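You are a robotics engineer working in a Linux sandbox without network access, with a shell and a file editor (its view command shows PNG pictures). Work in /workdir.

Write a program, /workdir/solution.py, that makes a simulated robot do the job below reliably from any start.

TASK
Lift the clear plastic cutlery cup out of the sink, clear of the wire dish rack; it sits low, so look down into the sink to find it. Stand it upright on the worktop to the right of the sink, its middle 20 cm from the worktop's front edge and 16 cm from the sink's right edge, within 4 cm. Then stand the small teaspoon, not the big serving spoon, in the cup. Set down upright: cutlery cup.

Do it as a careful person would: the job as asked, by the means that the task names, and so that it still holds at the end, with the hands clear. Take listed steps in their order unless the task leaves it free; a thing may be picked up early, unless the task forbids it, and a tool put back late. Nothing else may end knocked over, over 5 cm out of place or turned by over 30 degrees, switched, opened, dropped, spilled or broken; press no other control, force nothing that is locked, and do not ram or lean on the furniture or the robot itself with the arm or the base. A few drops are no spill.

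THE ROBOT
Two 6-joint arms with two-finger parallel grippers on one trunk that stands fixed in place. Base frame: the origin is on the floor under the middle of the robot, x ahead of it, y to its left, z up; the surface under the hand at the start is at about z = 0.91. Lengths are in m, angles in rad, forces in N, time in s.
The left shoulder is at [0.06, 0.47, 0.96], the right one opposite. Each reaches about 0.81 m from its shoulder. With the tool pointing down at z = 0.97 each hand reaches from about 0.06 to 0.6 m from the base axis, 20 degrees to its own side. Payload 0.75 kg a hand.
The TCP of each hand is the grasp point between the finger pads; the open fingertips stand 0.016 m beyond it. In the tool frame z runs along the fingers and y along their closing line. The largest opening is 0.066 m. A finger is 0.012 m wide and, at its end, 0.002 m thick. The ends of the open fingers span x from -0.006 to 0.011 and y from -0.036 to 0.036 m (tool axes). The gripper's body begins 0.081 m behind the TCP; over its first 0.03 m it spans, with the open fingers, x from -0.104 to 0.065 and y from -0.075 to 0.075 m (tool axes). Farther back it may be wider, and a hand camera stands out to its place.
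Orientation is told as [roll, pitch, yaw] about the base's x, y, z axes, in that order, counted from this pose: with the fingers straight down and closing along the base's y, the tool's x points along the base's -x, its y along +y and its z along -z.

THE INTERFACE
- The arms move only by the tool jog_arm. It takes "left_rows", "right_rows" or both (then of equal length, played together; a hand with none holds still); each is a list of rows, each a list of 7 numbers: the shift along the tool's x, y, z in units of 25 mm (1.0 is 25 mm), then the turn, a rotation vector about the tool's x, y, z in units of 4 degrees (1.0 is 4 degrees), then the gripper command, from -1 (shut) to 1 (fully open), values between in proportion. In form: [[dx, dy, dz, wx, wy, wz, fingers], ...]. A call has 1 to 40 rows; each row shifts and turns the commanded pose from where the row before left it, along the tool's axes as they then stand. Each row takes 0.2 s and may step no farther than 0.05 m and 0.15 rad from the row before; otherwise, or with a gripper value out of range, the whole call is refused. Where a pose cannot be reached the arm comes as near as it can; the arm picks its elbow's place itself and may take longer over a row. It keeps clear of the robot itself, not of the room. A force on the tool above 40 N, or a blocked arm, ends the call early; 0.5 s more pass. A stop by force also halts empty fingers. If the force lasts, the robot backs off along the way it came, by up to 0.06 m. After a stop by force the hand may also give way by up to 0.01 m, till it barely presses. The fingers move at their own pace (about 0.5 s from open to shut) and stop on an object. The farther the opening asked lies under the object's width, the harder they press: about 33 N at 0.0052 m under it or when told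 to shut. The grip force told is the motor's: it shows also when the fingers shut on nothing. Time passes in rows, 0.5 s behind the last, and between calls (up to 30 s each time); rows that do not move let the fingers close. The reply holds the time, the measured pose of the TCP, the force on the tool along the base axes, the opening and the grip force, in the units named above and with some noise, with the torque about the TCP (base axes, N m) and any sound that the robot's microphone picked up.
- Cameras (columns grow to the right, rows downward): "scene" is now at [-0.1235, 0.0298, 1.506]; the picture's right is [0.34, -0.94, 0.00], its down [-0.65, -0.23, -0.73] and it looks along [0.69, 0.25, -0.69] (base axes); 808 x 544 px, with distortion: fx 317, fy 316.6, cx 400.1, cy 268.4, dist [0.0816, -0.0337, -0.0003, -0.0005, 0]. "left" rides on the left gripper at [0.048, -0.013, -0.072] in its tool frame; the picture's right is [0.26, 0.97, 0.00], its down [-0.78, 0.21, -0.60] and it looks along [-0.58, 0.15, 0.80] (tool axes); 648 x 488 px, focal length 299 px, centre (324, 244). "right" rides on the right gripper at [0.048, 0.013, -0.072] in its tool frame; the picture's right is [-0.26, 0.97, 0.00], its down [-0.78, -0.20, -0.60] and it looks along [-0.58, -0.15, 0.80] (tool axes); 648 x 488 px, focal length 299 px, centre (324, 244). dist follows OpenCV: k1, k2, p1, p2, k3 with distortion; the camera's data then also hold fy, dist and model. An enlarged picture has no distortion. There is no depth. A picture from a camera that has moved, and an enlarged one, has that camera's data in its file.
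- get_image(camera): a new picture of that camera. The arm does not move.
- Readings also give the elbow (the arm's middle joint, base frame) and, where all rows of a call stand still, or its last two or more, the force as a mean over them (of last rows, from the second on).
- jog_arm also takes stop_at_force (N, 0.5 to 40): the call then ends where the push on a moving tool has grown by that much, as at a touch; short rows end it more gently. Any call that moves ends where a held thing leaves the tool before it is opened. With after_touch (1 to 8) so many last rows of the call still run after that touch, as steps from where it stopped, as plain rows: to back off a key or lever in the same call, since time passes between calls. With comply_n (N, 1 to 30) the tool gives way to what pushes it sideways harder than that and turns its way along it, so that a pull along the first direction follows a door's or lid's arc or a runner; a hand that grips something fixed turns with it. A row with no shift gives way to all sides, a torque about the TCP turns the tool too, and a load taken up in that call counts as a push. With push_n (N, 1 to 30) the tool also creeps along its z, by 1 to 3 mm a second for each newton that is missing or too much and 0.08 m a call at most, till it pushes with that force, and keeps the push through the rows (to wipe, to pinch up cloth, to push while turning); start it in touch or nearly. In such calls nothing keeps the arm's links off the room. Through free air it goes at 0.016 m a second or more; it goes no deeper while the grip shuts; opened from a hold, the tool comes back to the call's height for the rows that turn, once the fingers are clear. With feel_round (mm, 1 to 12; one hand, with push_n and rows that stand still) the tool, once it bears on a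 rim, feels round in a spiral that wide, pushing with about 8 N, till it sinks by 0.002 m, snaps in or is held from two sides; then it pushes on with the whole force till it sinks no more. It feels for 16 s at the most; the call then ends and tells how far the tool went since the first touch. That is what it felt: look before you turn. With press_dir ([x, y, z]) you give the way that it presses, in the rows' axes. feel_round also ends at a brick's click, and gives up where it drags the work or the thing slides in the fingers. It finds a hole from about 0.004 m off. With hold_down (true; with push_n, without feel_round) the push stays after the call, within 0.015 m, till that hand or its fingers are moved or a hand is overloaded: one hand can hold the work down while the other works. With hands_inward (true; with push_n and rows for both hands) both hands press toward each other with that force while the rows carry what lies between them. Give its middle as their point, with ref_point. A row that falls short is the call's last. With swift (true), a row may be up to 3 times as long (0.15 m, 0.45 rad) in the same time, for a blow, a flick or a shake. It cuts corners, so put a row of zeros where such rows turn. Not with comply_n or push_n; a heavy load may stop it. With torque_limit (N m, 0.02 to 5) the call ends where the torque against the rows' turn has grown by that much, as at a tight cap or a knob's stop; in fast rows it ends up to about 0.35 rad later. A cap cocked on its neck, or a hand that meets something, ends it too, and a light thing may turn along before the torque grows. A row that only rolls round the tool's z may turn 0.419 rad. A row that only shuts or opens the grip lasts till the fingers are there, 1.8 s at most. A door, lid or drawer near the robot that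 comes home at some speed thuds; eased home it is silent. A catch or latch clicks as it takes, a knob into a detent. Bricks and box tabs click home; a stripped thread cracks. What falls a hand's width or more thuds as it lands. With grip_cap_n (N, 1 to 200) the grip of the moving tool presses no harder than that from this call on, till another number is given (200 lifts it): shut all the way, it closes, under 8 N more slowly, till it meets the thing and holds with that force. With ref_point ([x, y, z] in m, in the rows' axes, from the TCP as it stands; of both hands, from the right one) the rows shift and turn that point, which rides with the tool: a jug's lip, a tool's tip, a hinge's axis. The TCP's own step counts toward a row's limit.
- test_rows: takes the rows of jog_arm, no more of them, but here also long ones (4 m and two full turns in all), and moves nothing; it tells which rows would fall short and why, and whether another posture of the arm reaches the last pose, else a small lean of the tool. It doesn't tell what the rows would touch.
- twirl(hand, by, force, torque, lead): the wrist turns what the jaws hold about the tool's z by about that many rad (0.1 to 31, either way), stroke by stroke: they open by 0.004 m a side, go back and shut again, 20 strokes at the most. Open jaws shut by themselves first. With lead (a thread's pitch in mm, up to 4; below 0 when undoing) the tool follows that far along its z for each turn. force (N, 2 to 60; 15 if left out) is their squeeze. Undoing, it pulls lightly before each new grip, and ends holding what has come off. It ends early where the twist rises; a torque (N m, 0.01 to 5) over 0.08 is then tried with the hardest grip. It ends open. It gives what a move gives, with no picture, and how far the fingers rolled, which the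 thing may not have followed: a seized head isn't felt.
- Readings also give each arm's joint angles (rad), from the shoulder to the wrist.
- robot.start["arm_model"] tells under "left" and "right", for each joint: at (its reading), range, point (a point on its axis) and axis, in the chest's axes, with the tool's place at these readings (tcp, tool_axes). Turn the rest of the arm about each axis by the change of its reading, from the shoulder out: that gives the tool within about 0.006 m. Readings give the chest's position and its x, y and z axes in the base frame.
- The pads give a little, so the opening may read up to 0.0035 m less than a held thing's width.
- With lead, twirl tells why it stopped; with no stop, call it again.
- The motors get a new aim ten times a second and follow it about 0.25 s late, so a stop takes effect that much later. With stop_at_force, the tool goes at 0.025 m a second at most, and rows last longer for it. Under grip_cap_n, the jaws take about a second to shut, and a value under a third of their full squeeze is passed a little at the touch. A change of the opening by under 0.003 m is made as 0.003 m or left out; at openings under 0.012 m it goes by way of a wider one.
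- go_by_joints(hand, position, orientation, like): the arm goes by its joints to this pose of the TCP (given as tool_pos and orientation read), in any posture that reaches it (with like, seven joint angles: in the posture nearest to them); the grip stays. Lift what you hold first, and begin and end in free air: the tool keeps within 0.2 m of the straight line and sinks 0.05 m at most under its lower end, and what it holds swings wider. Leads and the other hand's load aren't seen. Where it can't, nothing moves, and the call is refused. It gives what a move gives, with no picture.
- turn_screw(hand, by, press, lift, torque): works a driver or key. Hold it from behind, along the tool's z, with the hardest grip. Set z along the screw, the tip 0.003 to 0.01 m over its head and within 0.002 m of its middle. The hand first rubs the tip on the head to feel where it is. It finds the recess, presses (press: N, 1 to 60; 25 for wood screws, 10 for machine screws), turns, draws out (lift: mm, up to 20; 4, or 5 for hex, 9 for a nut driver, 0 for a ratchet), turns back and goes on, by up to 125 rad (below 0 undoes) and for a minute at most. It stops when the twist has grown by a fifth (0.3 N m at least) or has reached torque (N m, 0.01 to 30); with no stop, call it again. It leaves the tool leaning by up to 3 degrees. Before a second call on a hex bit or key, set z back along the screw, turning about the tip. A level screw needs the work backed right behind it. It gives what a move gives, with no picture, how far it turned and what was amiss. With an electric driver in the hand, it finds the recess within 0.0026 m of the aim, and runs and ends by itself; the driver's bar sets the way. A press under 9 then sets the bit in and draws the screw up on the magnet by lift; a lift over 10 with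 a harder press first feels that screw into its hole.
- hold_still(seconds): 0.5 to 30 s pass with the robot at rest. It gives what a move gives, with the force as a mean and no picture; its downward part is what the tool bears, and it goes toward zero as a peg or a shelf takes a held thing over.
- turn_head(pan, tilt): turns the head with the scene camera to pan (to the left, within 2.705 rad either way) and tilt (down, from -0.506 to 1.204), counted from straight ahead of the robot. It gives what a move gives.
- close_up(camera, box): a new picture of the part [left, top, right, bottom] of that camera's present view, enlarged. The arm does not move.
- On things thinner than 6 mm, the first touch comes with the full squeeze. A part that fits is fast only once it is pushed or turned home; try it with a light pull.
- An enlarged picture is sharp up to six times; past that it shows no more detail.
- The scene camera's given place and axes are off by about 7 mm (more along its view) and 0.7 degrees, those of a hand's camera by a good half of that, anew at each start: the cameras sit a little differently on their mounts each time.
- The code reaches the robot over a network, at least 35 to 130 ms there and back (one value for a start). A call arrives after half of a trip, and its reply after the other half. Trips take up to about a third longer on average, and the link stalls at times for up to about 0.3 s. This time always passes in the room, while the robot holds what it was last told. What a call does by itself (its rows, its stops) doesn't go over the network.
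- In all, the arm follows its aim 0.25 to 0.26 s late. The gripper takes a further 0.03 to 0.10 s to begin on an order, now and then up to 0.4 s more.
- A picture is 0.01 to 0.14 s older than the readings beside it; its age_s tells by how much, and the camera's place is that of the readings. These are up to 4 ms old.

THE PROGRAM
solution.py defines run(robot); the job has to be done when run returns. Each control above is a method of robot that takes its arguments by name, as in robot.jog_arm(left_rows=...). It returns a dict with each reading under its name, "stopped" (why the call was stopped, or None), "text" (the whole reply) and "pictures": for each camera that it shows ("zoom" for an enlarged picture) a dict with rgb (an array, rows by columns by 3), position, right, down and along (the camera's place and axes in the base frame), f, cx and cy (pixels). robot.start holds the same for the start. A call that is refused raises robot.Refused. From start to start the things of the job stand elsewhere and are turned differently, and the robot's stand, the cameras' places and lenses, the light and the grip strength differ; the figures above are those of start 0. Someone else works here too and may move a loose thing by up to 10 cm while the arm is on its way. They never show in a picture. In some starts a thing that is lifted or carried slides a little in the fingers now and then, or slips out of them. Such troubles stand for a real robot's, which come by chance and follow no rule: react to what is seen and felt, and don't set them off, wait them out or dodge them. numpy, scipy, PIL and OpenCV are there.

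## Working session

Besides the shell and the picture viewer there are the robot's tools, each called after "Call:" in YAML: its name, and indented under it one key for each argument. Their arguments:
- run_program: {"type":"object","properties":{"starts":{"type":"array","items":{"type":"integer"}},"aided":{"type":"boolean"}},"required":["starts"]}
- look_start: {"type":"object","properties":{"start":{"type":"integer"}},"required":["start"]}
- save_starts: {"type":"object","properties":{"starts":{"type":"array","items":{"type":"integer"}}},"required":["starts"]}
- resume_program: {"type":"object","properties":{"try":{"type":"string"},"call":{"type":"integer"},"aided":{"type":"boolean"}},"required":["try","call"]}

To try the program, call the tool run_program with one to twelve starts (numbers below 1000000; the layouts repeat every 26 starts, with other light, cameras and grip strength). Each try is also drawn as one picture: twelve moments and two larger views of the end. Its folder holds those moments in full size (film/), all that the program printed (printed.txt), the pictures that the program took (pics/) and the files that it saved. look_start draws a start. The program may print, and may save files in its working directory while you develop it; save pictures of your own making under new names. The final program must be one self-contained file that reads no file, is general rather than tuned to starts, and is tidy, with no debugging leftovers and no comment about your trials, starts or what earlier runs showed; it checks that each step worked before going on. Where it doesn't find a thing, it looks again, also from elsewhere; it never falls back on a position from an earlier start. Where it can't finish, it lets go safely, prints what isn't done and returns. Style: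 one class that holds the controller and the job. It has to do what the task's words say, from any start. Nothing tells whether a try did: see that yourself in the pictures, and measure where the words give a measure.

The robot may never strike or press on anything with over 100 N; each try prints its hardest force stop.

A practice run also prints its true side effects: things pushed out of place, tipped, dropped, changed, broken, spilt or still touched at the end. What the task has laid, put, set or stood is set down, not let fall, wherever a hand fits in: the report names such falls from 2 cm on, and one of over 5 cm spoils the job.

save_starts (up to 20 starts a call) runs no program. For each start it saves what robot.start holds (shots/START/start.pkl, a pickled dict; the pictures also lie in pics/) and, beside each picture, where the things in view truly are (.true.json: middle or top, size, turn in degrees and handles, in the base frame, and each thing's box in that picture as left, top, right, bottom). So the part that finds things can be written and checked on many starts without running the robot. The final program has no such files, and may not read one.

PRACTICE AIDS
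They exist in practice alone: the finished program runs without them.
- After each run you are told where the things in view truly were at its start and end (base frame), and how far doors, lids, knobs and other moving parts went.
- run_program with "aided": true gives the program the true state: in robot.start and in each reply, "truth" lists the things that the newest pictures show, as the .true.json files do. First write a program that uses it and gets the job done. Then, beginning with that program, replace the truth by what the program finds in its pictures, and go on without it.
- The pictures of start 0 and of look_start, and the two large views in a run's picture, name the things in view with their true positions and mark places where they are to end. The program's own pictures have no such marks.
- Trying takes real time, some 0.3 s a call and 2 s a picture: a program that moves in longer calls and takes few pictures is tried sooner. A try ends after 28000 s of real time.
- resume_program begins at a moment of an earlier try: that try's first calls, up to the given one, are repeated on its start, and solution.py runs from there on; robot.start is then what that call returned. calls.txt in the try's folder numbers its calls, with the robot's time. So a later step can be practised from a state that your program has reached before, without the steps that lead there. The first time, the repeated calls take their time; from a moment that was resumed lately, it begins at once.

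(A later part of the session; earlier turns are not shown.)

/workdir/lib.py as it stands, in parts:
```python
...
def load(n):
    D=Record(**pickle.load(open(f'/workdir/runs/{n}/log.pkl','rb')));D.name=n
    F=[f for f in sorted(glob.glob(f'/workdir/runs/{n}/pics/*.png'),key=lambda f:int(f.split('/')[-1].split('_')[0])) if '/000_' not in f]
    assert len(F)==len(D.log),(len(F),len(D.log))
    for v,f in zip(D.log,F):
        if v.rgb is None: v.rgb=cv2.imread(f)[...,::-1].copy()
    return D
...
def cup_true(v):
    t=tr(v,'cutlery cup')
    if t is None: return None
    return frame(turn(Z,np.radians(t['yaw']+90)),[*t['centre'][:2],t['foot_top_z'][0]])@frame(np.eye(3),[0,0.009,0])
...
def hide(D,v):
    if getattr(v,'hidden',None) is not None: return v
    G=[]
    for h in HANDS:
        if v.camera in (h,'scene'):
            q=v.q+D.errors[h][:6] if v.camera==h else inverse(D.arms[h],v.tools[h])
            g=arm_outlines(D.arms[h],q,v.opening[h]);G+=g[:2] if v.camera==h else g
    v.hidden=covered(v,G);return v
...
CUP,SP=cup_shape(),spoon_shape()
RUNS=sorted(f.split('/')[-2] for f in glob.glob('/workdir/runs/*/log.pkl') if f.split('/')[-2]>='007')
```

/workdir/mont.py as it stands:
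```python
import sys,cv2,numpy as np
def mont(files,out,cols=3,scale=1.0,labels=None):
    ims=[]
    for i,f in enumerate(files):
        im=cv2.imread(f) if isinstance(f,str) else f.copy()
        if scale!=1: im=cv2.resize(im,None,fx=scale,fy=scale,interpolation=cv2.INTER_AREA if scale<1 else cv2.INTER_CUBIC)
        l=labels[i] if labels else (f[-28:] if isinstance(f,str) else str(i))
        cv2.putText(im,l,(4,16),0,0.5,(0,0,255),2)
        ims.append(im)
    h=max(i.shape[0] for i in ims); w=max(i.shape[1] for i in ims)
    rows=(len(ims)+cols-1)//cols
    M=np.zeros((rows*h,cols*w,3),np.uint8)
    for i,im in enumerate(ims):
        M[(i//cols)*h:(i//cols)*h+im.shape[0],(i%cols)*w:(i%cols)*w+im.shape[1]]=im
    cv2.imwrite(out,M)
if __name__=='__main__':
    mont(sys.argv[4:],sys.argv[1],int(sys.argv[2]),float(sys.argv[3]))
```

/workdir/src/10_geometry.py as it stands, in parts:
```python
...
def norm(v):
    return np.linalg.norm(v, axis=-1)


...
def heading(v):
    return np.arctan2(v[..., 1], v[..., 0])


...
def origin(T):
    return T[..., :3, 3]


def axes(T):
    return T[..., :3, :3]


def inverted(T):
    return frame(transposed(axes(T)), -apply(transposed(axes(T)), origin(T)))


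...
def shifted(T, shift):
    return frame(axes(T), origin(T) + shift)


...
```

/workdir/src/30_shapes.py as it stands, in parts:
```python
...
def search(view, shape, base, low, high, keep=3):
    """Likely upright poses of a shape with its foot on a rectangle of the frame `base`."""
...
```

```bash
cd /workdir && cat src/50_control.py
```

```text
# ----------------------------------------------------------------- the job

class CutleryJob:
    """Controller for the two arms, and the job."""

    AREA = (-0.14, -0.72), (0.42, 0.10)

    def __init__(self, robot):
        self.robot = robot
        self.state = robot.start
        chest = np.array(robot.start["chest position"])
        self.arms = {h: read_arm(robot.start["arm_model"][h], chest) for h in HANDS}
        self.errors = {camera: np.zeros(12) for camera in (*HANDS, "scene")}
        self.mount = {h: inverted(self.tool(h)) @ make_view(robot.start["pictures"][h], h, None).told for h in HANDS}
        self.leading = {h: np.zeros(6) for h in HANDS}
        self.lead = {h: np.zeros(6) for h in HANDS}
        self.aim = {h: self.joints(h) for h in HANDS}
        self.opening = {h: OPEN for h in HANDS}
        self.load = {h: None for h in HANDS}
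        self.cup_grasps, self.spoon_grasps = cup_grasps(), spoon_grasps()
        self.sink = self.edge = self.things = self.goal = self.cup = self.spoon = None

    # ------------------------------------------------------------- motion

    def readings(self, hand):
        return np.array(self.state[hand + "_joint angles"])[JOINTS]

    def joints(self, hand):
        return self.readings(hand) + self.errors[hand][:6]

    def tool(self, hand):
        return forward(self.arms[hand], self.joints(hand))

    def follow(self, hand, path):
        """Take the joints along a path, leading each by its sag and friction."""
        side, aim, commands = self.leading[hand], self.joints(hand), []
        for q in path:
            moving = ((q - aim) * side > 0) | (np.abs(q - aim) > 0.002)
            side, aim = np.where(moving, np.sign(q - aim), side), np.where(moving, q, aim)
            commands.append(aim + side * FRICTION - SAG)
        rows = self.rows_for(hand, [self.joints(hand) + self.lead[hand], *commands])
        self.leading[hand], self.lead[hand], self.aim[hand] = side, side * FRICTION - SAG, aim
        return self.jog(hand, rows)

    def relax(self, hand):
        """Stop pressing on what the last move ran into."""
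        rows = self.rows_for(hand, [self.aim[hand] + self.lead[hand], self.joints(hand) - SAG])
        self.leading[hand], self.lead[hand], self.aim[hand] = np.zeros(6), -SAG, self.joints(hand)
        return self.jog(hand, rows)

    def rows_for(self, hand, commands):
        poses, rows = forward(self.arms[hand], np.array(commands) - self.errors[hand][:6]), []
        for start, end in zip(poses, poses[1:]):
            change = difference(start, end)
            count = int(max(norm(change[:3]) / 0.048, norm(change[3:]) / 0.145)) + 1
            parts = between(start, end, np.linspace(0, 1, count + 1))
            rows += list(difference(parts[:-1], parts[1:]) / np.repeat([0.025, np.radians(4)], 3))
        return rows

    def jog(self, hand, rows):
        """Play rows with the fingers as set; False if the robot ended them early."""
        fingers = 2 * self.opening[hand] / OPEN - 1
        for first in range(0, len(rows), 40):
            batch = [[*map(float, row), fingers] for row in rows[first:first + 40]]
            self.state = self.robot.jog_arm(**{hand + "_rows": batch})
            if self.state["stopped"]:
                log("STOPPED", self.state["stopped"])
                self.aim[hand] = self.joints(hand)
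                if "now the measured" in self.state["stopped"]:
                    self.lead[hand] = np.zeros(6)
                return False
        return True

    def grip(self, hand, opening):
        self.opening[hand] = opening
        self.jog(hand, np.zeros((2, 6)))
        return self.state[hand + "_opening"]

    def shares(self, hand, end, step):
        change = difference(self.tool(hand), end)
        return eased(int(max(norm(change[:3]), 0.25 * norm(change[3:])) / step) + 2)

    def move(self, hand, pose, step=0.02, within=None):
        """Straight move, trimmed afterwards until the TCP is `within` that distance."""
        for _ in range(4 if within else 1):
            path = inverse(self.arms[hand], between(self.tool(hand), pose, self.shares(hand, pose, step)))
            if not self.smooth(hand, path) or not self.follow(hand, path):
                return False
            if within and norm(origin(self.tool(hand)) - origin(pose)) < within:
                break
        return True

    def smooth(self, hand, path):
        return bool((np.abs(np.diff([self.joints(hand), *path], axis=0)) < 0.6).all())

    def travel(self, hand, pose, step=0.035):
        """Move through free air: straight if that is clear, else by the joints in a rising arc."""
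        start, end = self.joints(hand), inverse(self.arms[hand], pose)
        if np.isnan(end).any():
            return False
        paths = [inverse(self.arms[hand], between(self.tool(hand), pose, self.shares(hand, pose, step)))]
        for rise in (0, 0.08, 0.16, 0.3, 0.45, 0.65):
            t = eased(int(max(len(paths[0]), np.abs(end - start).max() / 0.15) + 16 * rise) + 1)[:, None]
            paths.append(start + t * (end - start) - rise * np.minimum(1, 4 * np.minimum(t, 1 - t)) * np.eye(6)[1])
        ends = np.array([start, end])
        if slack(paths[0]).min() < min(0.1, slack(ends).min() - 0.03) or not self.smooth(hand, paths[0]):
            del paths[0]
        room = np.array([self.clearance(hand, path, self.cup).min() for path in paths])
        wanted = min(0.025, self.clearance(hand, ends, self.cup).min() - 0.004, room.max())
        if wanted < 0.015: log("travel", hand, room.round(3), round(wanted, 3))
        return wanted > 0 and self.follow(hand, paths[np.argmax(room >= wanted)])

    def parking(self, hand):
        shoulder = self.arms[hand].shoulder
        outward = turn(Z, 0.4 * np.sign(shoulder[1]))
        return frame(outward @ TOOL_DOWN, shoulder * [1, 1, 0] + outward @ [0.25, 0, TOP + 0.24])

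    def park(self, hand):
        parked = norm(origin(self.tool(hand)) - origin(self.parking(hand))) < 0.03
        return parked or self.travel(hand, self.parking(hand))

    # ----------------------------------------------------------- planning

    def above_worktop(self, points):
        """Distance from the worktop and from the sink's walls."""
        local = placed(inverted(self.sink), points)
        return gap(local[..., :2].min(-1), local[..., 2])

    def from_things(self, points, cup):
        """Distance from what stands on the worktop."""
        local = placed(inverted(self.sink), points)
        cells = np.clip((local[..., :2] - self.AREA[0]) / 0.002, 0, np.array(self.things.shape) - 1).astype(int)
        room = np.minimum(gap(self.things[cells[..., 0], cells[..., 1]], local[..., 2] - 0.10),
                          self.edge + CLUTTER - local[..., 0])
        if cup is None:
            return room
        local = points - origin(cup)
        return np.minimum(room, gap(np.abs(norm(local[..., :2]) - 0.052) - 0.008, local[..., 2] - CUP_HEIGHT))

    def clearance(self, hand, q, cup, touching=False):
        """Least distance of hand, forearm and load from the room; `touching` frees the fingertips."""
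        arm = self.arms[hand]
        tools = forward(arm, q)
        wrist = origin(backed(tools, arm.hand))[:, None]
        links = np.concatenate([wrist + 0.04 * axes(tools)[:, None, :, 2],
                                wrist + np.linspace(0, 0.6, 4)[:, None] * (elbow_of(arm, q)[:, None] - wrist)], 1)
        load = [] if self.load[hand] is None else [self.load[hand]]
        points = np.concatenate([links, placed(tools, np.concatenate([BODY, *load, FINGERS]))], 1)
        worktop = self.above_worktop(points)
        if touching:
            worktop[:, -len(FINGERS):] = 1
        room = np.minimum(worktop, self.from_things(points, cup))
        room[:, :links.shape[1]] -= 0.04
        return room.min(1)

    def ease(self, hand, pose_sets, cup, touching=False):
        """How comfortably the arm takes all poses of a set: 1 is ample, 0 and less impossible."""
        q = inverse(self.arms[hand], np.array(pose_sets))
        score = np.minimum(slack(q).min(0) / 0.3, 1)
        for postures in q:
            able = score > 0
            score[able] = np.minimum(score[able], self.clearance(hand, postures[able], cup, touching) / 0.025)
        return score

    def grasp_ease(self, hand, grasps, poses, rise, cup=None):
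        """Ease of each grasp (columns) on a thing at each pose (rows), with the ways in and out."""
        tools = poses[:, None] @ grasps.poses
        score = self.ease(hand, [tools, backed(tools, 0.07), shifted(tools, rise * Z)], cup, touching=True)
        return np.where(score > 0, score / (1 + grasps.costs), -1)

    def viewpoint(self, hand, target, distance, swing=0.0, roam=0.0):
        """A comfortable tool pose from which the hand camera looks down on a point.

        With `roam` it may aim that far beside it, so as to see as much open worktop as it can.
        """
        count, random = 4000, np.random.default_rng(0)
        noise = random.normal(size=(6, count))
        sight = unit(np.array([-0.3, 0.0, 1.0]))
        yaw = heading(target - self.arms[hand].shoulder) + swing + 0.7 * noise[0]
        R = from_rotvec(random.normal(size=(count, 3)) * [0.3, 0.3, 0]) @ turn(Z, yaw) @ TOOL_DOWN
        aims = target + roam * noise[1:4].T * [1, 1, 0]
        eyes = aims - (distance + 0.04 * noise[4])[:, None] * (R @ sight)
        tools = frame(R, eyes - R @ origin(self.mount[hand]))
        cost = (np.arccos(-(R @ sight)[:, 2]) / 0.3) ** 2 + (noise[[0, 1, 2, 4] if roam else [0, 4]] ** 2).sum(0)
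        if roam:
            around = np.array([[x, y, 0.016] for x in (-0.02, 0.004, 0.025) for y in (-0.05, 0, 0.05)])
            spots = on_plane(eyes[:, None], placed(tools, around) - eyes[:, None], TOP)
            u, v, _ = np.moveaxis(placed(inverted(self.sink), spots), -1, 0)
            cost += 2.0 * ((u < self.edge) | (u > 0.35) | ((u > 0) & (v > 0))).sum(1)
        able = self.ease(hand, [tools, shifted(tools, -0.025 * Z)], self.cup)
        cost += 10 * (1 - able)
        return tools[np.where(able > 0.3, cost, np.inf).argmin()] if able.max() > 0.3 else None

    def spots(self, low, high):
        """Free points of the worktop within a rectangle in the sink's frame."""
        points = plane_grid(self.sink, low, high, 0.03).reshape(-1, 3)
        return points[self.from_things(points, None) > 0.09]

    def best_transfer(self, picks, puts, targets, bonus=0.0):
        """The hand, grasp and target with the most ease at both ends."""
        scores = np.array([np.minimum(picks[hand], puts[hand]) for hand in HANDS])
        scores = np.where(scores > 0, scores + 0.1 * np.array([picks[h] + puts[h] for h in HANDS]) + bonus, -9)
        h, t, g = np.unravel_index(scores.argmax(), scores.shape)
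        return Record(hand=HANDS[h], grasp=g, target=targets[t], ease=min(picks[HANDS[h]][0, g], puts[HANDS[h]][t, g]))

    @staticmethod
    def onward(rests, ends):
        """For each resting pose, the most ease with which some hand takes the thing from there to its end."""
        return np.max([np.minimum(rests[hand], ends[hand].max(0)).max(1) for hand in HANDS], 0)

    def plan_cup(self):
        """Straight to the goal if an arm can, else to a place from which one can."""
        grasps, rise = self.cup_grasps, max(TOP - origin(self.cup)[2], 0) + 0.025
        picks = {h: self.grasp_ease(h, grasps, self.cup[None], rise) for h in HANDS}
        if rise > 0.05:
            inward = np.radians(grasps.walls) + heading(axes(self.cup)[:, 0]) - heading(axes(self.sink)[:, 0])
            picks = {h: np.where(np.cos(inward) > 0.7, picks[h], -1) for h in HANDS}
        goals = upright(self.goal, 36)
        ends = {h: self.grasp_ease(h, grasps, goals, 0.025) for h in HANDS}
        direct = self.best_transfer(picks, ends, goals)
        if direct.ease > 0.45:
            return direct
        points = self.spots((self.edge + 0.06, -0.25), (0.1, 0.03))
        local = placed(inverted(self.sink), points)
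        points = points[(local[:, :2].min(1) < -0.05) & (self.from_spoon(points) > 0.075)]
        stops = upright(points, 12)
        rests = {h: self.grasp_ease(h, grasps, stops, 0.025) for h in HANDS}
        onward = self.onward(rests, ends)[:, None]
        local = placed(inverted(self.sink), origin(stops))
        footing = np.minimum(np.minimum(-local[:, :2].min(1), local[:, 0] - self.edge), 0.09)[:, None]
        staged = self.best_transfer(picks, {h: np.minimum(rests[h], onward) for h in HANDS}, stops, 5 * footing)
        return staged if staged.ease > direct.ease + 0.15 else direct

    def from_spoon(self, points):
        if self.spoon is None:
            return np.ones(len(points))
        x, y, _ = placed(inverted(self.spoon), points).T
        return np.hypot(np.maximum(np.abs(x) - SPOON_HALF, 0), y)

    def plan_spoon(self, cup):
        """Into the cup if an arm can and the spoon leaves it room, else to a place from which one can."""
        grasps, goals = self.spoon_grasps, standing_in(cup)
        ends = {h: self.grasp_ease(h, grasps, goals, CUP_HEIGHT + 0.02, cup) for h in HANDS}
        picks = {h: self.grasp_ease(h, grasps, self.spoon[None], 0.04, cup) for h in HANDS}
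        direct = self.best_transfer(picks, ends, goals)
        direct.final = True
        if self.from_spoon(origin(cup)[None])[0] < 0.085 and cup is not self.cup:
            direct.ease = -1
        if direct.ease > 0.3:
            return direct
        points = self.spots((self.edge + 0.09, -0.5), (0.12, -0.2))
        stops = upright(points[norm(points - origin(cup)) > 0.18], 12)
        rests = {h: self.grasp_ease(h, grasps, stops, 0.04, cup) for h in HANDS}
        onward = self.onward(rests, ends)[:, None]
        picks = {h: self.grasp_ease(h, grasps, self.spoon[None], 0.04, self.cup) for h in HANDS}
        way = norm(origin(stops) - origin(self.spoon))[:, None]
        staged = self.best_transfer(picks, {h: np.minimum(rests[h], onward) for h in HANDS}, stops, -0.3 * way)
        staged.final = False
        return staged if staged.ease > direct.ease + 0.1 else direct

    # ------------------------------------------------------------ looking

    def picture(self, camera, box=None):
        """A new picture, or an enlarged part of one, with its camera's pose corrected."""
        if camera in HANDS:
            self.state = self.robot.hold_still(seconds=0.5)
        if box is None:
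            picture = self.robot.get_image(camera=camera)["pictures"][camera]
        else:
            picture = self.robot.close_up(camera=camera, box=box)["pictures"]["zoom"]
        view = make_view(picture, camera, self.readings(camera) if camera in HANDS else None)
        view.pose = corrected(view, self.arms, self.errors)
        return view

    def zoom(self, points):
        """The scene camera's enlarged picture of some points."""
        pixels = project(self.overview, np.reshape(points, (-1, 3)))
        size = np.array(self.overview.rgb.shape[1::-1])
        half = size * np.clip((np.ptp(pixels, axis=0) / size).max(), 1 / 6, 1) / 2
        middle = np.clip((pixels.min(0) + pixels.max(0)) / 2, half, size - half)
        return self.picture("scene", [int(k) for k in (*(middle - half), *(middle + half))])

    def survey(self):
        """Find the sink and the worktop's front edge with the scene camera, and map what stands about."""
        for pan, tilt in ((0.0, 0.8), (0.3, 0.9), (-0.3, 0.7)):
            self.robot.turn_head(pan=pan, tilt=tilt)
            self.overview = self.picture("scene")
            self.sink = find_sink_corner(self.overview)
            if self.sink is None:
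                continue
            away, left, _ = axes(self.sink).T
            edge = find_border(self.overview, origin(self.sink), left, away, (-0.5, 0.1), (-0.22, -0.03))
            if edge is not None:
                self.edge = (edge.point - origin(self.sink)) @ away
                return self.map_worktop()
        return None

    def map_worktop(self):
        grid = plane_grid(self.sink, *self.AREA, 0.002)
        view = self.zoom(grid[::len(grid) - 1, ::grid.shape[1] - 1])
        u, v, _ = np.moveaxis(placed(inverted(self.sink), grid), -1, 0)
        things = find_things(view, grid) & (u > self.edge + 0.04) & (v < -0.02)
        self.things = 0.002 * (ndimage.distance_transform_edt(~things) - ndimage.distance_transform_edt(things)
                               if things.any() else np.full(things.shape, 500))
        return view

    def calibrate(self):
        """Find the arms' joint offsets and the cameras' mounting errors from views of the worktop."""
        grid = plane_grid(self.sink, (self.edge + 0.02, -0.5), (0.33, 0.25), 0.001)
        u, v, _ = np.moveaxis(placed(inverted(self.sink), grid), -1, 0)
        open_top = (u < -0.015) | (v < -0.015)
        views = [self.zoom(placed(self.sink, np.array([[-0.14, -0.36, 0], [0.25, 0.04, 0], [-0.14, 0.04, 0]])))]
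        for hand, across in (("right", -0.25), ("left", -0.12)):
            target = placed(self.sink, np.array([0.03, across, 0]))
            for swing, distance in ((-0.8, 0.27), (0.0, 0.21), (0.0, 0.31), (0.8, 0.25)):
                pose = self.viewpoint(hand, target, distance, swing, roam=0.06)
                if pose is not None and self.travel(hand, pose):
                    views.append(self.picture(hand))
            self.park(hand)
        specks = [speckles(view, grid, open_top) for view in views]
        matches = {(i, j): match_speckles(specks[i], specks[j]) for j in range(len(views)) for i in range(j)}
        matches = {pair: rays for pair, rays in matches.items() if rays is not None}
        log("matches", len(matches), "of", len(views))
        self.errors = solve_errors(views, matches, self.arms)
        for view in (self.overview, *views):
            view.pose = corrected(view, self.arms, self.errors)
        return views

    def measure_goal(self, views):
        """Settle the sink's frame and the front edge from calibrated views, and with them the cup's place."""
        corner, (away, left, _) = origin(self.sink), axes(self.sink).T
        borders = [find_border(self.overview, corner, *lie) for lie in (
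            (away, -left, (0.04, 0.34), (-0.04, 0.05)), (left, -away, (0.04, 0.34), (-0.04, 0.05)))]
        if None not in borders:
            side, front = borders
            R = turn(Z, heading(side.way + np.cross(front.way, Z)))
            self.sink = frame(R, side.point + R[:, 0] * ((front.point - side.point) @ R[:, 0]))
        corner, (away, left, _) = origin(self.sink), axes(self.sink).T
        overhead = [view for view in views if (origin(view.pose) - corner) @ away > self.edge + 0.02]
        edges = [find_border(view, corner, left, away, (-0.5, 0.2), (self.edge - 0.02, self.edge + 0.06))
                 for view in overhead]
        edges = [(edge.point - corner) @ away for edge in edges if edge is not None]
        log("edges", round(self.edge, 3), np.round(edges, 3))
        if edges:
            self.edge = np.median(edges)
        self.goal = placed(self.sink, np.array([self.edge + FROM_EDGE, -FROM_SINK, 0]))
```

```bash
cd /workdir && cat e5.py lib.py sh.py; cat p1.py
```

```text
import pickle
class Dev(CutleryJob):
    log=[]
    def truth(self,name):
        for t in self.tr:
            if t['name']==name and 'centre' in t: return t
    def picture(self,camera,box=None,tag=''):
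        rb=self.robot;me=self
        class W:
            def hold_still(s,**k): return rb.hold_still(**k)
            def get_image(s,**k): r=rb.get_image(**k);me.tr=r.get('truth',[]);return r
            def close_up(s,**k): r=rb.close_up(**k);me.tr=r.get('truth',[]);return r
        self.robot=W();v=super().picture(camera,box);self.robot=rb
        v.truth=self.tr;v.tag=self.tag;v.tools={h:self.tool(h) for h in HANDS};v.opening={h:self.state[h+'_opening'] for h in HANDS};v.expect=self.expect
        self.log.append(v);return v
    tag='';expect=None
    def cup_truth(self):
        t=self.truth('cutlery cup')
        if t is None: return None
        return frame(turn(Z,np.radians(t['yaw']+90)),[*t['centre'][:2],t['foot_top_z'][0]])@frame(np.eye(3),[0,0.009,0])
    def spoon_truth(self):
        t=self.truth('teaspoon')
        return None if t is None else frame(turn(Z,np.radians(t['yaw'])),[*t['centre'][:2],TOP])
    def snap(self,hand,tag,T,name,zoom=True):
        self.tag=tag;self.expect=T;self.picture(hand);t=self.truth(name)
        if zoom: self.zoom(placed(T,np.array([0,0,.054 if name[0]=='c' else 0]))+np.array([[-.1,-.1,-.06],[.1,.1,.06]]));t=self.truth(name) or t
        c=placed(T,np.array([-.003,-.009,.054]) if name[0]=='c' else np.array([0,0,.007]))
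        d=None if t is None else np.array(t['centre'])-c
        log('  %-12s t%.0f open %.4f'%(tag,self.state['time_s'],self.state[hand+'_opening']),None if t is None else ((d*1e3).round(),t['yaw'],'tilt',t['tilt'],round(np.degrees(np.arccos(min(T[2,2],1)))),t['foot_top_z']))
        return d
    def mv(self,h,T,**k):
        ok=self.move(h,T,**k);e=origin(self.tool(h))-origin(T)
        if not ok or norm(e)>.004 or k.get('step',1)<.005: log('   mv',ok,(e*1e3).round(1),self.state[h+'_ft_force'])
        return ok
    def look(self):
        for h in HANDS: self.park(h)
        self.tag='map';self.map_worktop()
        s=self.spoon_truth();self.spoon=s if s is not None else self.spoon
        c=self.cup_truth();self.cup=c if c is not None else self.cup
    def drop(self,h):
        log('LOST');self.grip(h,OPEN);self.load[h]=None;self.tag='lost';self.picture(h);log([t for t in self.tr if t['name'] in('teaspoon','cutlery cup')]);self.cup=self.cup_truth() if self.cup is None else self.cup
        if self.tool(h)[2,3]<0.96: T=self.tool(h);self.mv(h,shifted(T,(0.97-T[2,3])*Z))
        return False
    def do_cup(self):
        N='cutlery cup';p=self.plan_cup();h=p.hand;G=self.cup_grasps.poses[p.grasp];log('CUP',h,round(p.ease,2),self.cup_grasps.walls[p.grasp],G[:3,2].round(2),origin(p.target).round(3))
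        rise=max(TOP-origin(self.cup)[2],0)+0.03;T=self.cup@G
        self.opening[h]=OPEN
        if not self.travel(h,shifted(backed(T,0.08),(rise-0.1 if rise>.1 else 0)*Z)): return False
        self.mv(h,backed(T,0.08),within=0.003);d=self.snap(h,'cup hover',self.cup,N)
        if d is None or norm(d)>.008: log('MOVED');return self.drop(h)
        self.grip(h,AJAR);self.mv(h,T,step=0.012,within=0.002);self.grip(h,SHUT);self.snap(h,'cup shut',self.cup,N,False)
        ih=inverted(self.tool(h))@self.cup;self.cup=None
        if not self.mv(h,shifted(T,0.03*Z),step=0.008): return self.drop(h)
        if rise>.05 and not self.mv(h,shifted(T,rise*Z),step=0.02): return self.drop(h)
        d=self.snap(h,'cup up',self.tool(h)@ih,N,False)
        if d is not None: ih=inverted(self.tool(h))@shifted(self.tool(h)@ih,d[2]*Z)
        self.load[h]=placed(ih,np.array([[x,y,0] for x in(-.035,.035) for y in(-.035,.035)]))
        if not self.travel(h,shifted(p.target@inverted(ih),0.03*Z),step=0.025): return self.drop(h)
        d=self.snap(h,'cup over',self.tool(h)@ih,N)
        if d is not None: ih=inverted(self.tool(h))@shifted(self.tool(h)@ih,d[2]*Z)
        P=p.target@inverted(ih)
        self.mv(h,shifted(P,0.01*Z),step=0.008);self.mv(h,shifted(P,-0.001*Z),step=0.003);self.relax(h);self.snap(h,'cup down',self.tool(h)@ih,N,False)
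        self.grip(h,AJAR);self.load[h]=None;self.cup=p.target
        self.mv(h,backed(P,0.08),step=0.015);self.grip(h,OPEN);self.snap(h,'cup left',self.cup,N)
        return norm(origin(p.target)-self.goal)<1e-3
    def do_spoon(self,p):
        N='teaspoon';h=p.hand;G=self.spoon_grasps.poses[p.grasp];log('SPOON',h,round(p.ease,2),p.final,G[:3,2].round(2),G[:3,3].round(3),origin(p.target).round(3))
        T=self.spoon@G;self.opening[h]=OPEN
        if not self.travel(h,backed(T,0.07)): return False
        d=self.snap(h,'spoon hover',self.spoon,N)
        if d is None or norm(d)>0.004: log('MOVED');return False
        self.grip(h,0.026);self.mv(h,shifted(T,0.012*Z),within=0.002);self.mv(h,shifted(T,-0.003*Z),step=0.003);self.relax(h);self.grip(h,SHUT);self.snap(h,'spoon shut',self.spoon,N,False)
        ih=inverted(self.tool(h))@self.spoon
        if not self.mv(h,shifted(T,0.035*Z),step=0.012): return self.drop(h)
        self.snap(h,'spoon up',self.tool(h)@ih,N)
        if self.state[h+'_opening']<0.001: return self.drop(h)
        self.load[h]=placed(ih,np.array([[x,0,0] for x in(-.07,0,.04,.07)]))
        P=p.target@inverted(ih)
        if not self.travel(h,shifted(P,(CUP_HEIGHT+.025 if p.final else .035)*Z),step=0.025): return self.drop(h)
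        d=self.snap(h,'spoon over',self.tool(h)@ih,N)
        if d is not None: P=shifted(P,-d)
        self.mv(h,shifted(P,0.01*Z),step=0.012);self.mv(h,P,step=0.003);self.relax(h);self.snap(h,'spoon down',self.tool(h)@ih,N)
        self.grip(h,0.024);self.load[h]=None;self.mv(h,backed(P,0.07),step=0.015);self.grip(h,OPEN);self.snap(h,'spoon left',p.target,N)
        return True
def run(robot):
    np.set_printoptions(suppress=True,linewidth=200)
    j=Dev(robot)
    try:
        for h in HANDS: j.move(h,j.parking(h),step=0.04)
        j.tag='survey';j.survey();j.tag='cal';V=j.calibrate();j.measure_goal(V)
        for k,e in j.errors.items(): log(k,np.degrees(e[:6]).round(1),(e[6:9]*1e3).round(1),np.degrees(e[9:]).round(1))
        log('goal',j.goal.round(4),'sink',origin(j.sink).round(4),np.degrees(heading(axes(j.sink)[:,0])).round(2))
        j.tag='sink';j.travel('left',j.viewpoint('left',placed(j.sink,np.array([.13,.13,-.15])),0.33));j.picture('left');j.cup=j.cup_truth()
        for k in range(3):
            j.look();p=j.plan_spoon(frame(np.eye(3),j.goal))
            if p.final or p.ease<=0: break
            j.do_spoon(p)
        for k in range(5):
            done=j.do_cup();j.look()
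            if done: break
        for k in range(5):
            p=j.plan_spoon(j.cup)
            if p.ease<=0: break
            ok=j.do_spoon(p);j.look()
            if ok and p.final: break
    finally:
        for v in j.log: v.pose=corrected(v,j.arms,j.errors);v.rgb=None
        pickle.dump(dict(log=j.log,arms=j.arms,errors=j.errors,sink=j.sink,edge=j.edge,goal=j.goal,mount=j.mount),open('log.pkl','wb'))
import glob,json,pickle,time,sys
exec(''.join(open(f).read() for f in sorted(glob.glob('/workdir/src/*.py'))))
from mont import mont
np.set_printoptions(suppress=True,linewidth=200,precision=3)
def load(n):
    D=Record(**pickle.load(open(f'/workdir/runs/{n}/log.pkl','rb')));D.name=n
    F=[f for f in sorted(glob.glob(f'/workdir/runs/{n}/pics/*.png'),key=lambda f:int(f.split('/')[-1].split('_')[0])) if '/000_' not in f]
    assert len(F)==len(D.log),(len(F),len(D.log))
    for v,f in zip(D.log,F):
        if v.rgb is None: v.rgb=cv2.imread(f)[...,::-1].copy()
    return D
def tr(v,name):
    for t in v.truth:
        if t['name']==name and 'centre' in t: return t
def cup_true(v):
    t=tr(v,'cutlery cup')
    if t is None: return None
    return frame(turn(Z,np.radians(t['yaw']+90)),[*t['centre'][:2],t['foot_top_z'][0]])@frame(np.eye(3),[0,0.009,0])
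def spoon_true(v):
    t=tr(v,'teaspoon')
    return None if t is None else frame(turn(Z,np.radians(t['yaw'])),[*t['centre'][:2],TOP])
def ortho(v,T,half=0.075,step=0.00025,lines=True):
    g=plane_grid(T,(-half,-half),(half+step/2,half+step/2),step)
    im=rectify(v,g)[0][::-1,::-1,::-1].astype(np.uint8).copy()
    if lines:
        n=round(0.01/step);c=len(im)//2
        for t in range(c%n,len(im),n): im[t,::4]=(0,0,255);im[::4,t]=(0,0,255)
        im[c]=(0,0,255);im[:,c]=(0,0,255)
    return im
def hide(D,v):
    if getattr(v,'hidden',None) is not None: return v
    G=[]
    for h in HANDS:
        if v.camera in (h,'scene'):
            q=v.q+D.errors[h][:6] if v.camera==h else inverse(D.arms[h],v.tools[h])
            g=arm_outlines(D.arms[h],q,v.opening[h]);G+=g[:2] if v.camera==h else g
    v.hidden=covered(v,G);return v
def draw(v,shape,T,im=None,col=(0,0,255)):
    if im is None:
        im=v.rgb[...,::-1].copy()
        c,_=cv2.findContours(v.hidden,cv2.RETR_LIST,cv2.CHAIN_APPROX_SIMPLE);cv2.drawContours(im,c,-1,(0,255,255),1)
    if T is not None:
        for p in project(v,placed(T,shape.points[shape.weights>0])):
            if abs(p).max()<3000: cv2.circle(im,(int(p[0]*8),int(p[1]*8)),6,col,-1,cv2.LINE_AA,3)
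    return im
CUP,SP=cup_shape(),spoon_shape()
RUNS=sorted(f.split('/')[-2] for f in glob.glob('/workdir/runs/*/log.pkl') if f.split('/')[-2]>='007')
from lib import *
L=load(sys.argv[1]).log
if len(sys.argv)==2: print(' '.join(f'{i}{v.camera[0]}:{v.tag}' for i,v in enumerate(L)));sys.exit()
I=[int(a) for a in sys.argv[4:]]
mont([L[i].rgb[...,::-1].copy() for i in I],'v/a.png',int(sys.argv[2]),float(sys.argv[3]),[f'{i} {L[i].tag}' for i in I])
# offline planner test on all layouts
import glob,json,pickle,time
exec(''.join(open(f).read() for f in sorted(glob.glob('src/*.py'))))
np.set_printoptions(suppress=True,linewidth=200,precision=3)
class R_: pass
def setup(s):
    r=R_();r.start=pickle.load(open(f'shots/{s}/start.pkl','rb'));j=CutleryJob(r);T={}
    for f in glob.glob(f'shots/{s}/pics/*.true.json'):
        for t in json.load(open(f))['things']:
            if 'centre' in t: T[t['name']]=t
    st=(np.array(T['cutlery cup']['centre'])-[0.468,0.162,0.709])*[1,1,0]
    j.sink=frame(np.eye(3),st+[0.369,0.075,TOP]);j.edge=-0.119;j.goal=st+[.45,-.087,TOP]
    g=plane_grid(j.sink,*j.AREA,0.002)-st
    j.things=np.minimum(np.minimum(norm(g[...,:2]-[.61,-.23])-.045,norm(g[...,:2]-[.68,-.26])-.05),norm(g[...,:2]-[.65,-.41])-.09)
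    j.cup=frame(turn(Z,np.radians(-5)),st+[.467,.169,.655]);sp=T['teaspoon'];j.spoon=frame(turn(Z,np.radians(sp['yaw'])),[*sp['centre'][:2],TOP])
    return j,st
def show(p,G,st,kind):
    g=G.poses[p.grasp]
    return '%s e%.2f lean%3.0f %s -> %s yaw%4.0f'%(p.hand[0],p.ease,np.degrees(np.arcsin(g[0 if kind=='s' or G.walls[p.grasp]==0 else 1,2])),origin(g)[0].round(2) if kind=='s' else G.walls[p.grasp],(origin(p.target)-st)[:2].round(2),np.degrees(heading(axes(p.target)[:,0])))
if __name__=='__main__':
  for s in range(26):
    j,st=setup(s);t=time.time();o=[]
    p=j.plan_spoon(frame(np.eye(3),j.goal))
    if not p.final: o.append('SP '+show(p,j.spoon_grasps,st,'s'));j.spoon=p.target
    for k in range(3):
        p=j.plan_cup();o.append('C '+show(p,j.cup_grasps,st,'c'));j.cup=p.target
        if norm(origin(j.cup)-j.goal)<1e-3: break
    p=j.plan_spoon(j.cup);o.append('IN '+show(p,j.spoon_grasps,st,'s')+str(p.final))
    print(s,st[:2].round(2),'%.1fs'%(time.time()-t),' | '.join(o))
```

```bash
cd /workdir && ls runs runs/008* | head -60; python sh.py 008_start5; cat runs/008_start5/log.txt; cat t6.py
```

```text
runs:
003_start0
004_start0
004_start13
005_start0
005_start7
006_start10
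006_start4
006_start6
007_start3
007_start8
008_start1
008_start10
008_start18
008_start2
008_start23
008_start5
008_start6
008_start9

runs/008_start1:
calls.txt
film
film.png
log.pkl
log.txt
pics
printed.txt
solution.py

runs/008_start10:
calls.txt
film
film.png
log.pkl
log.txt
pics
printed.txt
solution.py

runs/008_start18:
calls.txt
film
film.png
log.pkl
log.txt
pics
printed.txt
solution.py

runs/008_start2:
calls.txt
film
film.png
log.pkl
log.txt
pics
printed.txt
solution.py

0s:survey 1s:survey 2s:cal 3r:cal 4r:cal 5r:cal 6r:cal 7l:cal 8l:cal 9l:cal 10l:cal 11l:sink 12s:map 13l:cup hover 14s:cup hover 15l:cup shut 16l:cup up 17l:cup over 18s:cup over 19l:cup down 20l:cup left 21s:cup left 22s:map 23l:spoon hover 24s:spoon hover 25l:spoon shut 26l:spoon up 27s:spoon up 28l:spoon over 29s:spoon over 30l:spoon down 31s:spoon down 32l:spoon left 33s:spoon left 34s:map
matches 36 of 9
edges -0.142 [-0.127 -0.118 -0.119 -0.119 -0.119]
left [ 0.8 -0.1 -0.3 -1.  -0.6  4.6] [2.7 0.2 3.7] [-0.2  0.2  0.2]
right [-1.  -0.5  0.2  1.3  1.3 -5.1] [-0.5  3.4 -6.7] [-0.  -0.3 -0.4]
scene [0. 0. 0. 0. 0. 0.] [ 1.  -4.7 13.8] [-0.1  0.   0.4]
goal [0.4492 0.011  0.91  ] sink [0.3702 0.1719 0.91  ] -0.65
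CUP left 0.48 0 [-0.28 -0.13 -0.95] [0.449 0.011 0.91 ]
  cup hover    t77 open 0.0660 (array([ 3., -0., -0.]), -95.0, 'tilt', 0, 0, [0.655, 0.764])
  cup shut     t83 open 0.0013 (array([ 3., -0.,  1.]), -95.0, 'tilt', 1, 0, [0.655, 0.765])
  cup up       t89 open 0.0013 (array([5., 1., 2.]), -94.0, 'tilt', 1, 0, [0.943, 1.053])
  cup over     t94 open 0.0013 (array([ 4.,  8., -0.]), -9.0, 'tilt', 1, 0, [0.938, 1.048])
   mv True [-0.9 -1.6  1.4] [18.7, -21.7, 5.7]
  cup down     t100 open 0.0013 (array([4., 9., 1.]), -10.0, 'tilt', 1, 0, [0.91, 1.02])
  cup left     t105 open 0.0660 (array([3., 7., 0.]), -10.0, 'tilt', 0, 0, [0.91, 1.018])
SPOON left 0.6 True [ 0.71  0.   -0.71] [-0.049  0.     0.017] [0.45  0.015 0.986]
  spoon hover  t115 open 0.0660 (array([0., 0., 0.]), -38.0, 'tilt', 0, 0, [0.91, 0.924])
   mv True [0.3 0.5 3.7] [-2.3, 3.2, 7.0]
  spoon shut   t124 open 0.0075 (array([0., 0., 0.]), -39.0, 'tilt', 4, 0, [0.909, 0.926])
   mv True [ 0.1  1.6 -4.4] [0.7, -0.3, -9.4]
  spoon up     t127 open 0.0075 (array([1., 1., 2.]), -38.0, 'tilt', 4, 1, [0.939, 0.956])
  spoon over   t136 open 0.0075 (array([1., 4., 0.]), -13.0, 'tilt', 98, 98, [1.05, 1.191])
   mv True [ 0.1 -0.   0.7] [1.9, -3.2, 6.1]
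  spoon down   t142 open 0.0075 (array([ 0.,  2., -1.]), -8.0, 'tilt', 98, 98, [0.913, 1.054])
  spoon left   t148 open 0.0660 (array([-22.,   5.,  -7.]), -16.0, 'tilt', 115, 98, [0.911, 1.044])
from lib import *
D=load('007_start8');ims=[];lab=[];r=np.radians
for i,sh in ((11,CUP),(13,CUP),(19,CUP),(24,CUP),(25,CUP),(50,CUP),(25,SP),(39,SP),(46,SP)):
    v=hide(D,D.log[i]);T=v.expect if i in(19,46) else (cup_true(v) if sh is CUP else spoon_true(v));t=time.time()
    f=fit([v],sh,[T],np.array([.005,.005,.004,r(2),r(2),r(4)]))
    print(i,'%.2f %.2f %.2f'%(f.support,f.visible,f.quality),difference(T,f.pose)*[1e3,1e3,1e3,57,57,57],round(time.time()-t,2))
    ims.append(draw(v,sh,f.pose))
mont(ims,'v/a.png',3,0.85)
```

View /workdir/start0/pics/000_scene.png

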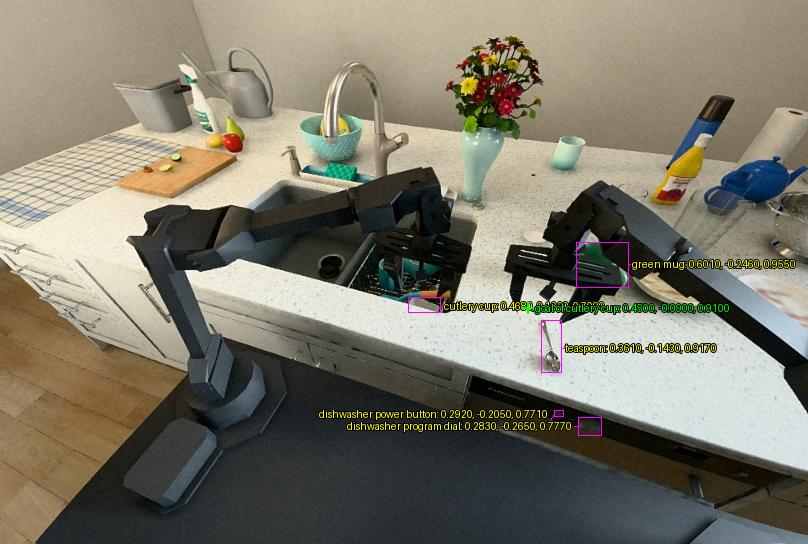

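```bash
cd /workdir && cat > t7.py <<'EOF'
from lib import *
r=np.radians
def err(T,f):
    if T is None: return 'none'
    d=inverted(T)@f.pose
    return '%s yaw%4.0f'%((origin(f.pose)-origin(T)).__mul__(1e3).round(0),np.degrees(heading(axes(d)[:,0])))
for n in RUNS:
    D=load(n)
    for i,v in enumerate(D.log):
        if v.tag=='sink':
            hide(D,v);T=cup_true(v);t=time.time();G=[]
            for z in (-0.30,-0.26,-0.22,-0.18):
                G+=search(v,CUP,shifted(D.sink,z*Z),(0.04,0.04),(0.3,0.3),keep=2)
            t1=time.time()-t
            F=[fit([v],CUP,[g],np.array([.004,.004,.015,r(1),r(1),r(3)])) for g in G]
            F.sort(key=lambda f:-(f.support-.1*f.visible))
            print(n,i,'%.1f %.1f'%(t1,time.time()-t-t1),err(T,F[0]),' '.join('%.2f/%.2f%s'%(f.quality,f.visible,'*' if norm(origin(f.pose)-origin(T))<.015 and abs(heading(axes(inverted(T)@f.pose)[:,0]))<.2 else '') for f in F))
EOF
python t7.py
```

```text
007_start3 11 2.3 2.1 [ 3.  5. -3.] yaw   1 0.68/1.00* 0.68/1.00* 0.64/1.00* 0.41/1.00 0.37/1.00 0.32/1.00 0.31/1.00 0.31/1.00
007_start8 11 2.2 2.2 [ 6. -4.  4.] yaw   0 0.69/0.97* 0.40/0.95 0.37/0.99 0.35/1.00 0.34/1.00 0.36/0.91 0.33/1.00 0.29/1.00
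008_start1 11 2.3 2.1 [13. -6.  9.] yaw   0 0.74/0.99 0.73/0.99 0.70/0.99 0.52/1.00 0.38/1.00 0.37/1.00 0.35/1.00 0.33/1.00
008_start10 11 2.3 2.2 [4. 3. 2.] yaw   0 0.73/0.99* 0.49/1.00 0.46/0.96 0.41/0.90 0.36/1.00 0.35/1.00 0.35/1.00 0.32/1.00
008_start18 11 2.1 1.9 [4. 1. 3.] yaw   0 0.75/0.94* 0.44/0.93 0.41/0.94 0.38/0.99 0.37/0.99 0.37/0.95 0.37/0.95 0.28/1.00
008_start2 11 2.3 2.0 [4. 5. 2.] yaw   1 0.71/0.96* 0.38/0.95 0.36/1.00 0.35/1.00 0.34/0.96 0.31/1.00 0.29/1.00 0.29/1.00
008_start23 11 2.1 1.9 [-4.  0.  4.] yaw   0 0.71/1.00* 0.58/1.00* 0.41/0.97 0.38/1.00 0.38/0.97 0.35/1.00 0.35/1.00 0.32/1.00
008_start5 11 2.1 1.8 [ 6. -1.  5.] yaw   0 0.72/1.00* 0.72/1.00* 0.40/1.00 0.41/0.92 0.36/1.00 0.36/1.00 0.34/1.00 0.32/1.00
008_start6 11 2.2 2.0 [ 5.  1. -3.] yaw   0 0.74/0.90* 0.73/0.90* 0.43/0.86 0.37/0.98 0.34/0.93 0.32/1.00 0.32/0.82 0.21/0.91
008_start9 11 2.3 1.9 [-2. 13. -0.] yaw   2 0.71/1.00* 0.71/1.00* 0.45/1.00 0.41/0.91 0.37/1.00 0.32/1.00 0.31/1.00 0.29/1.00
```

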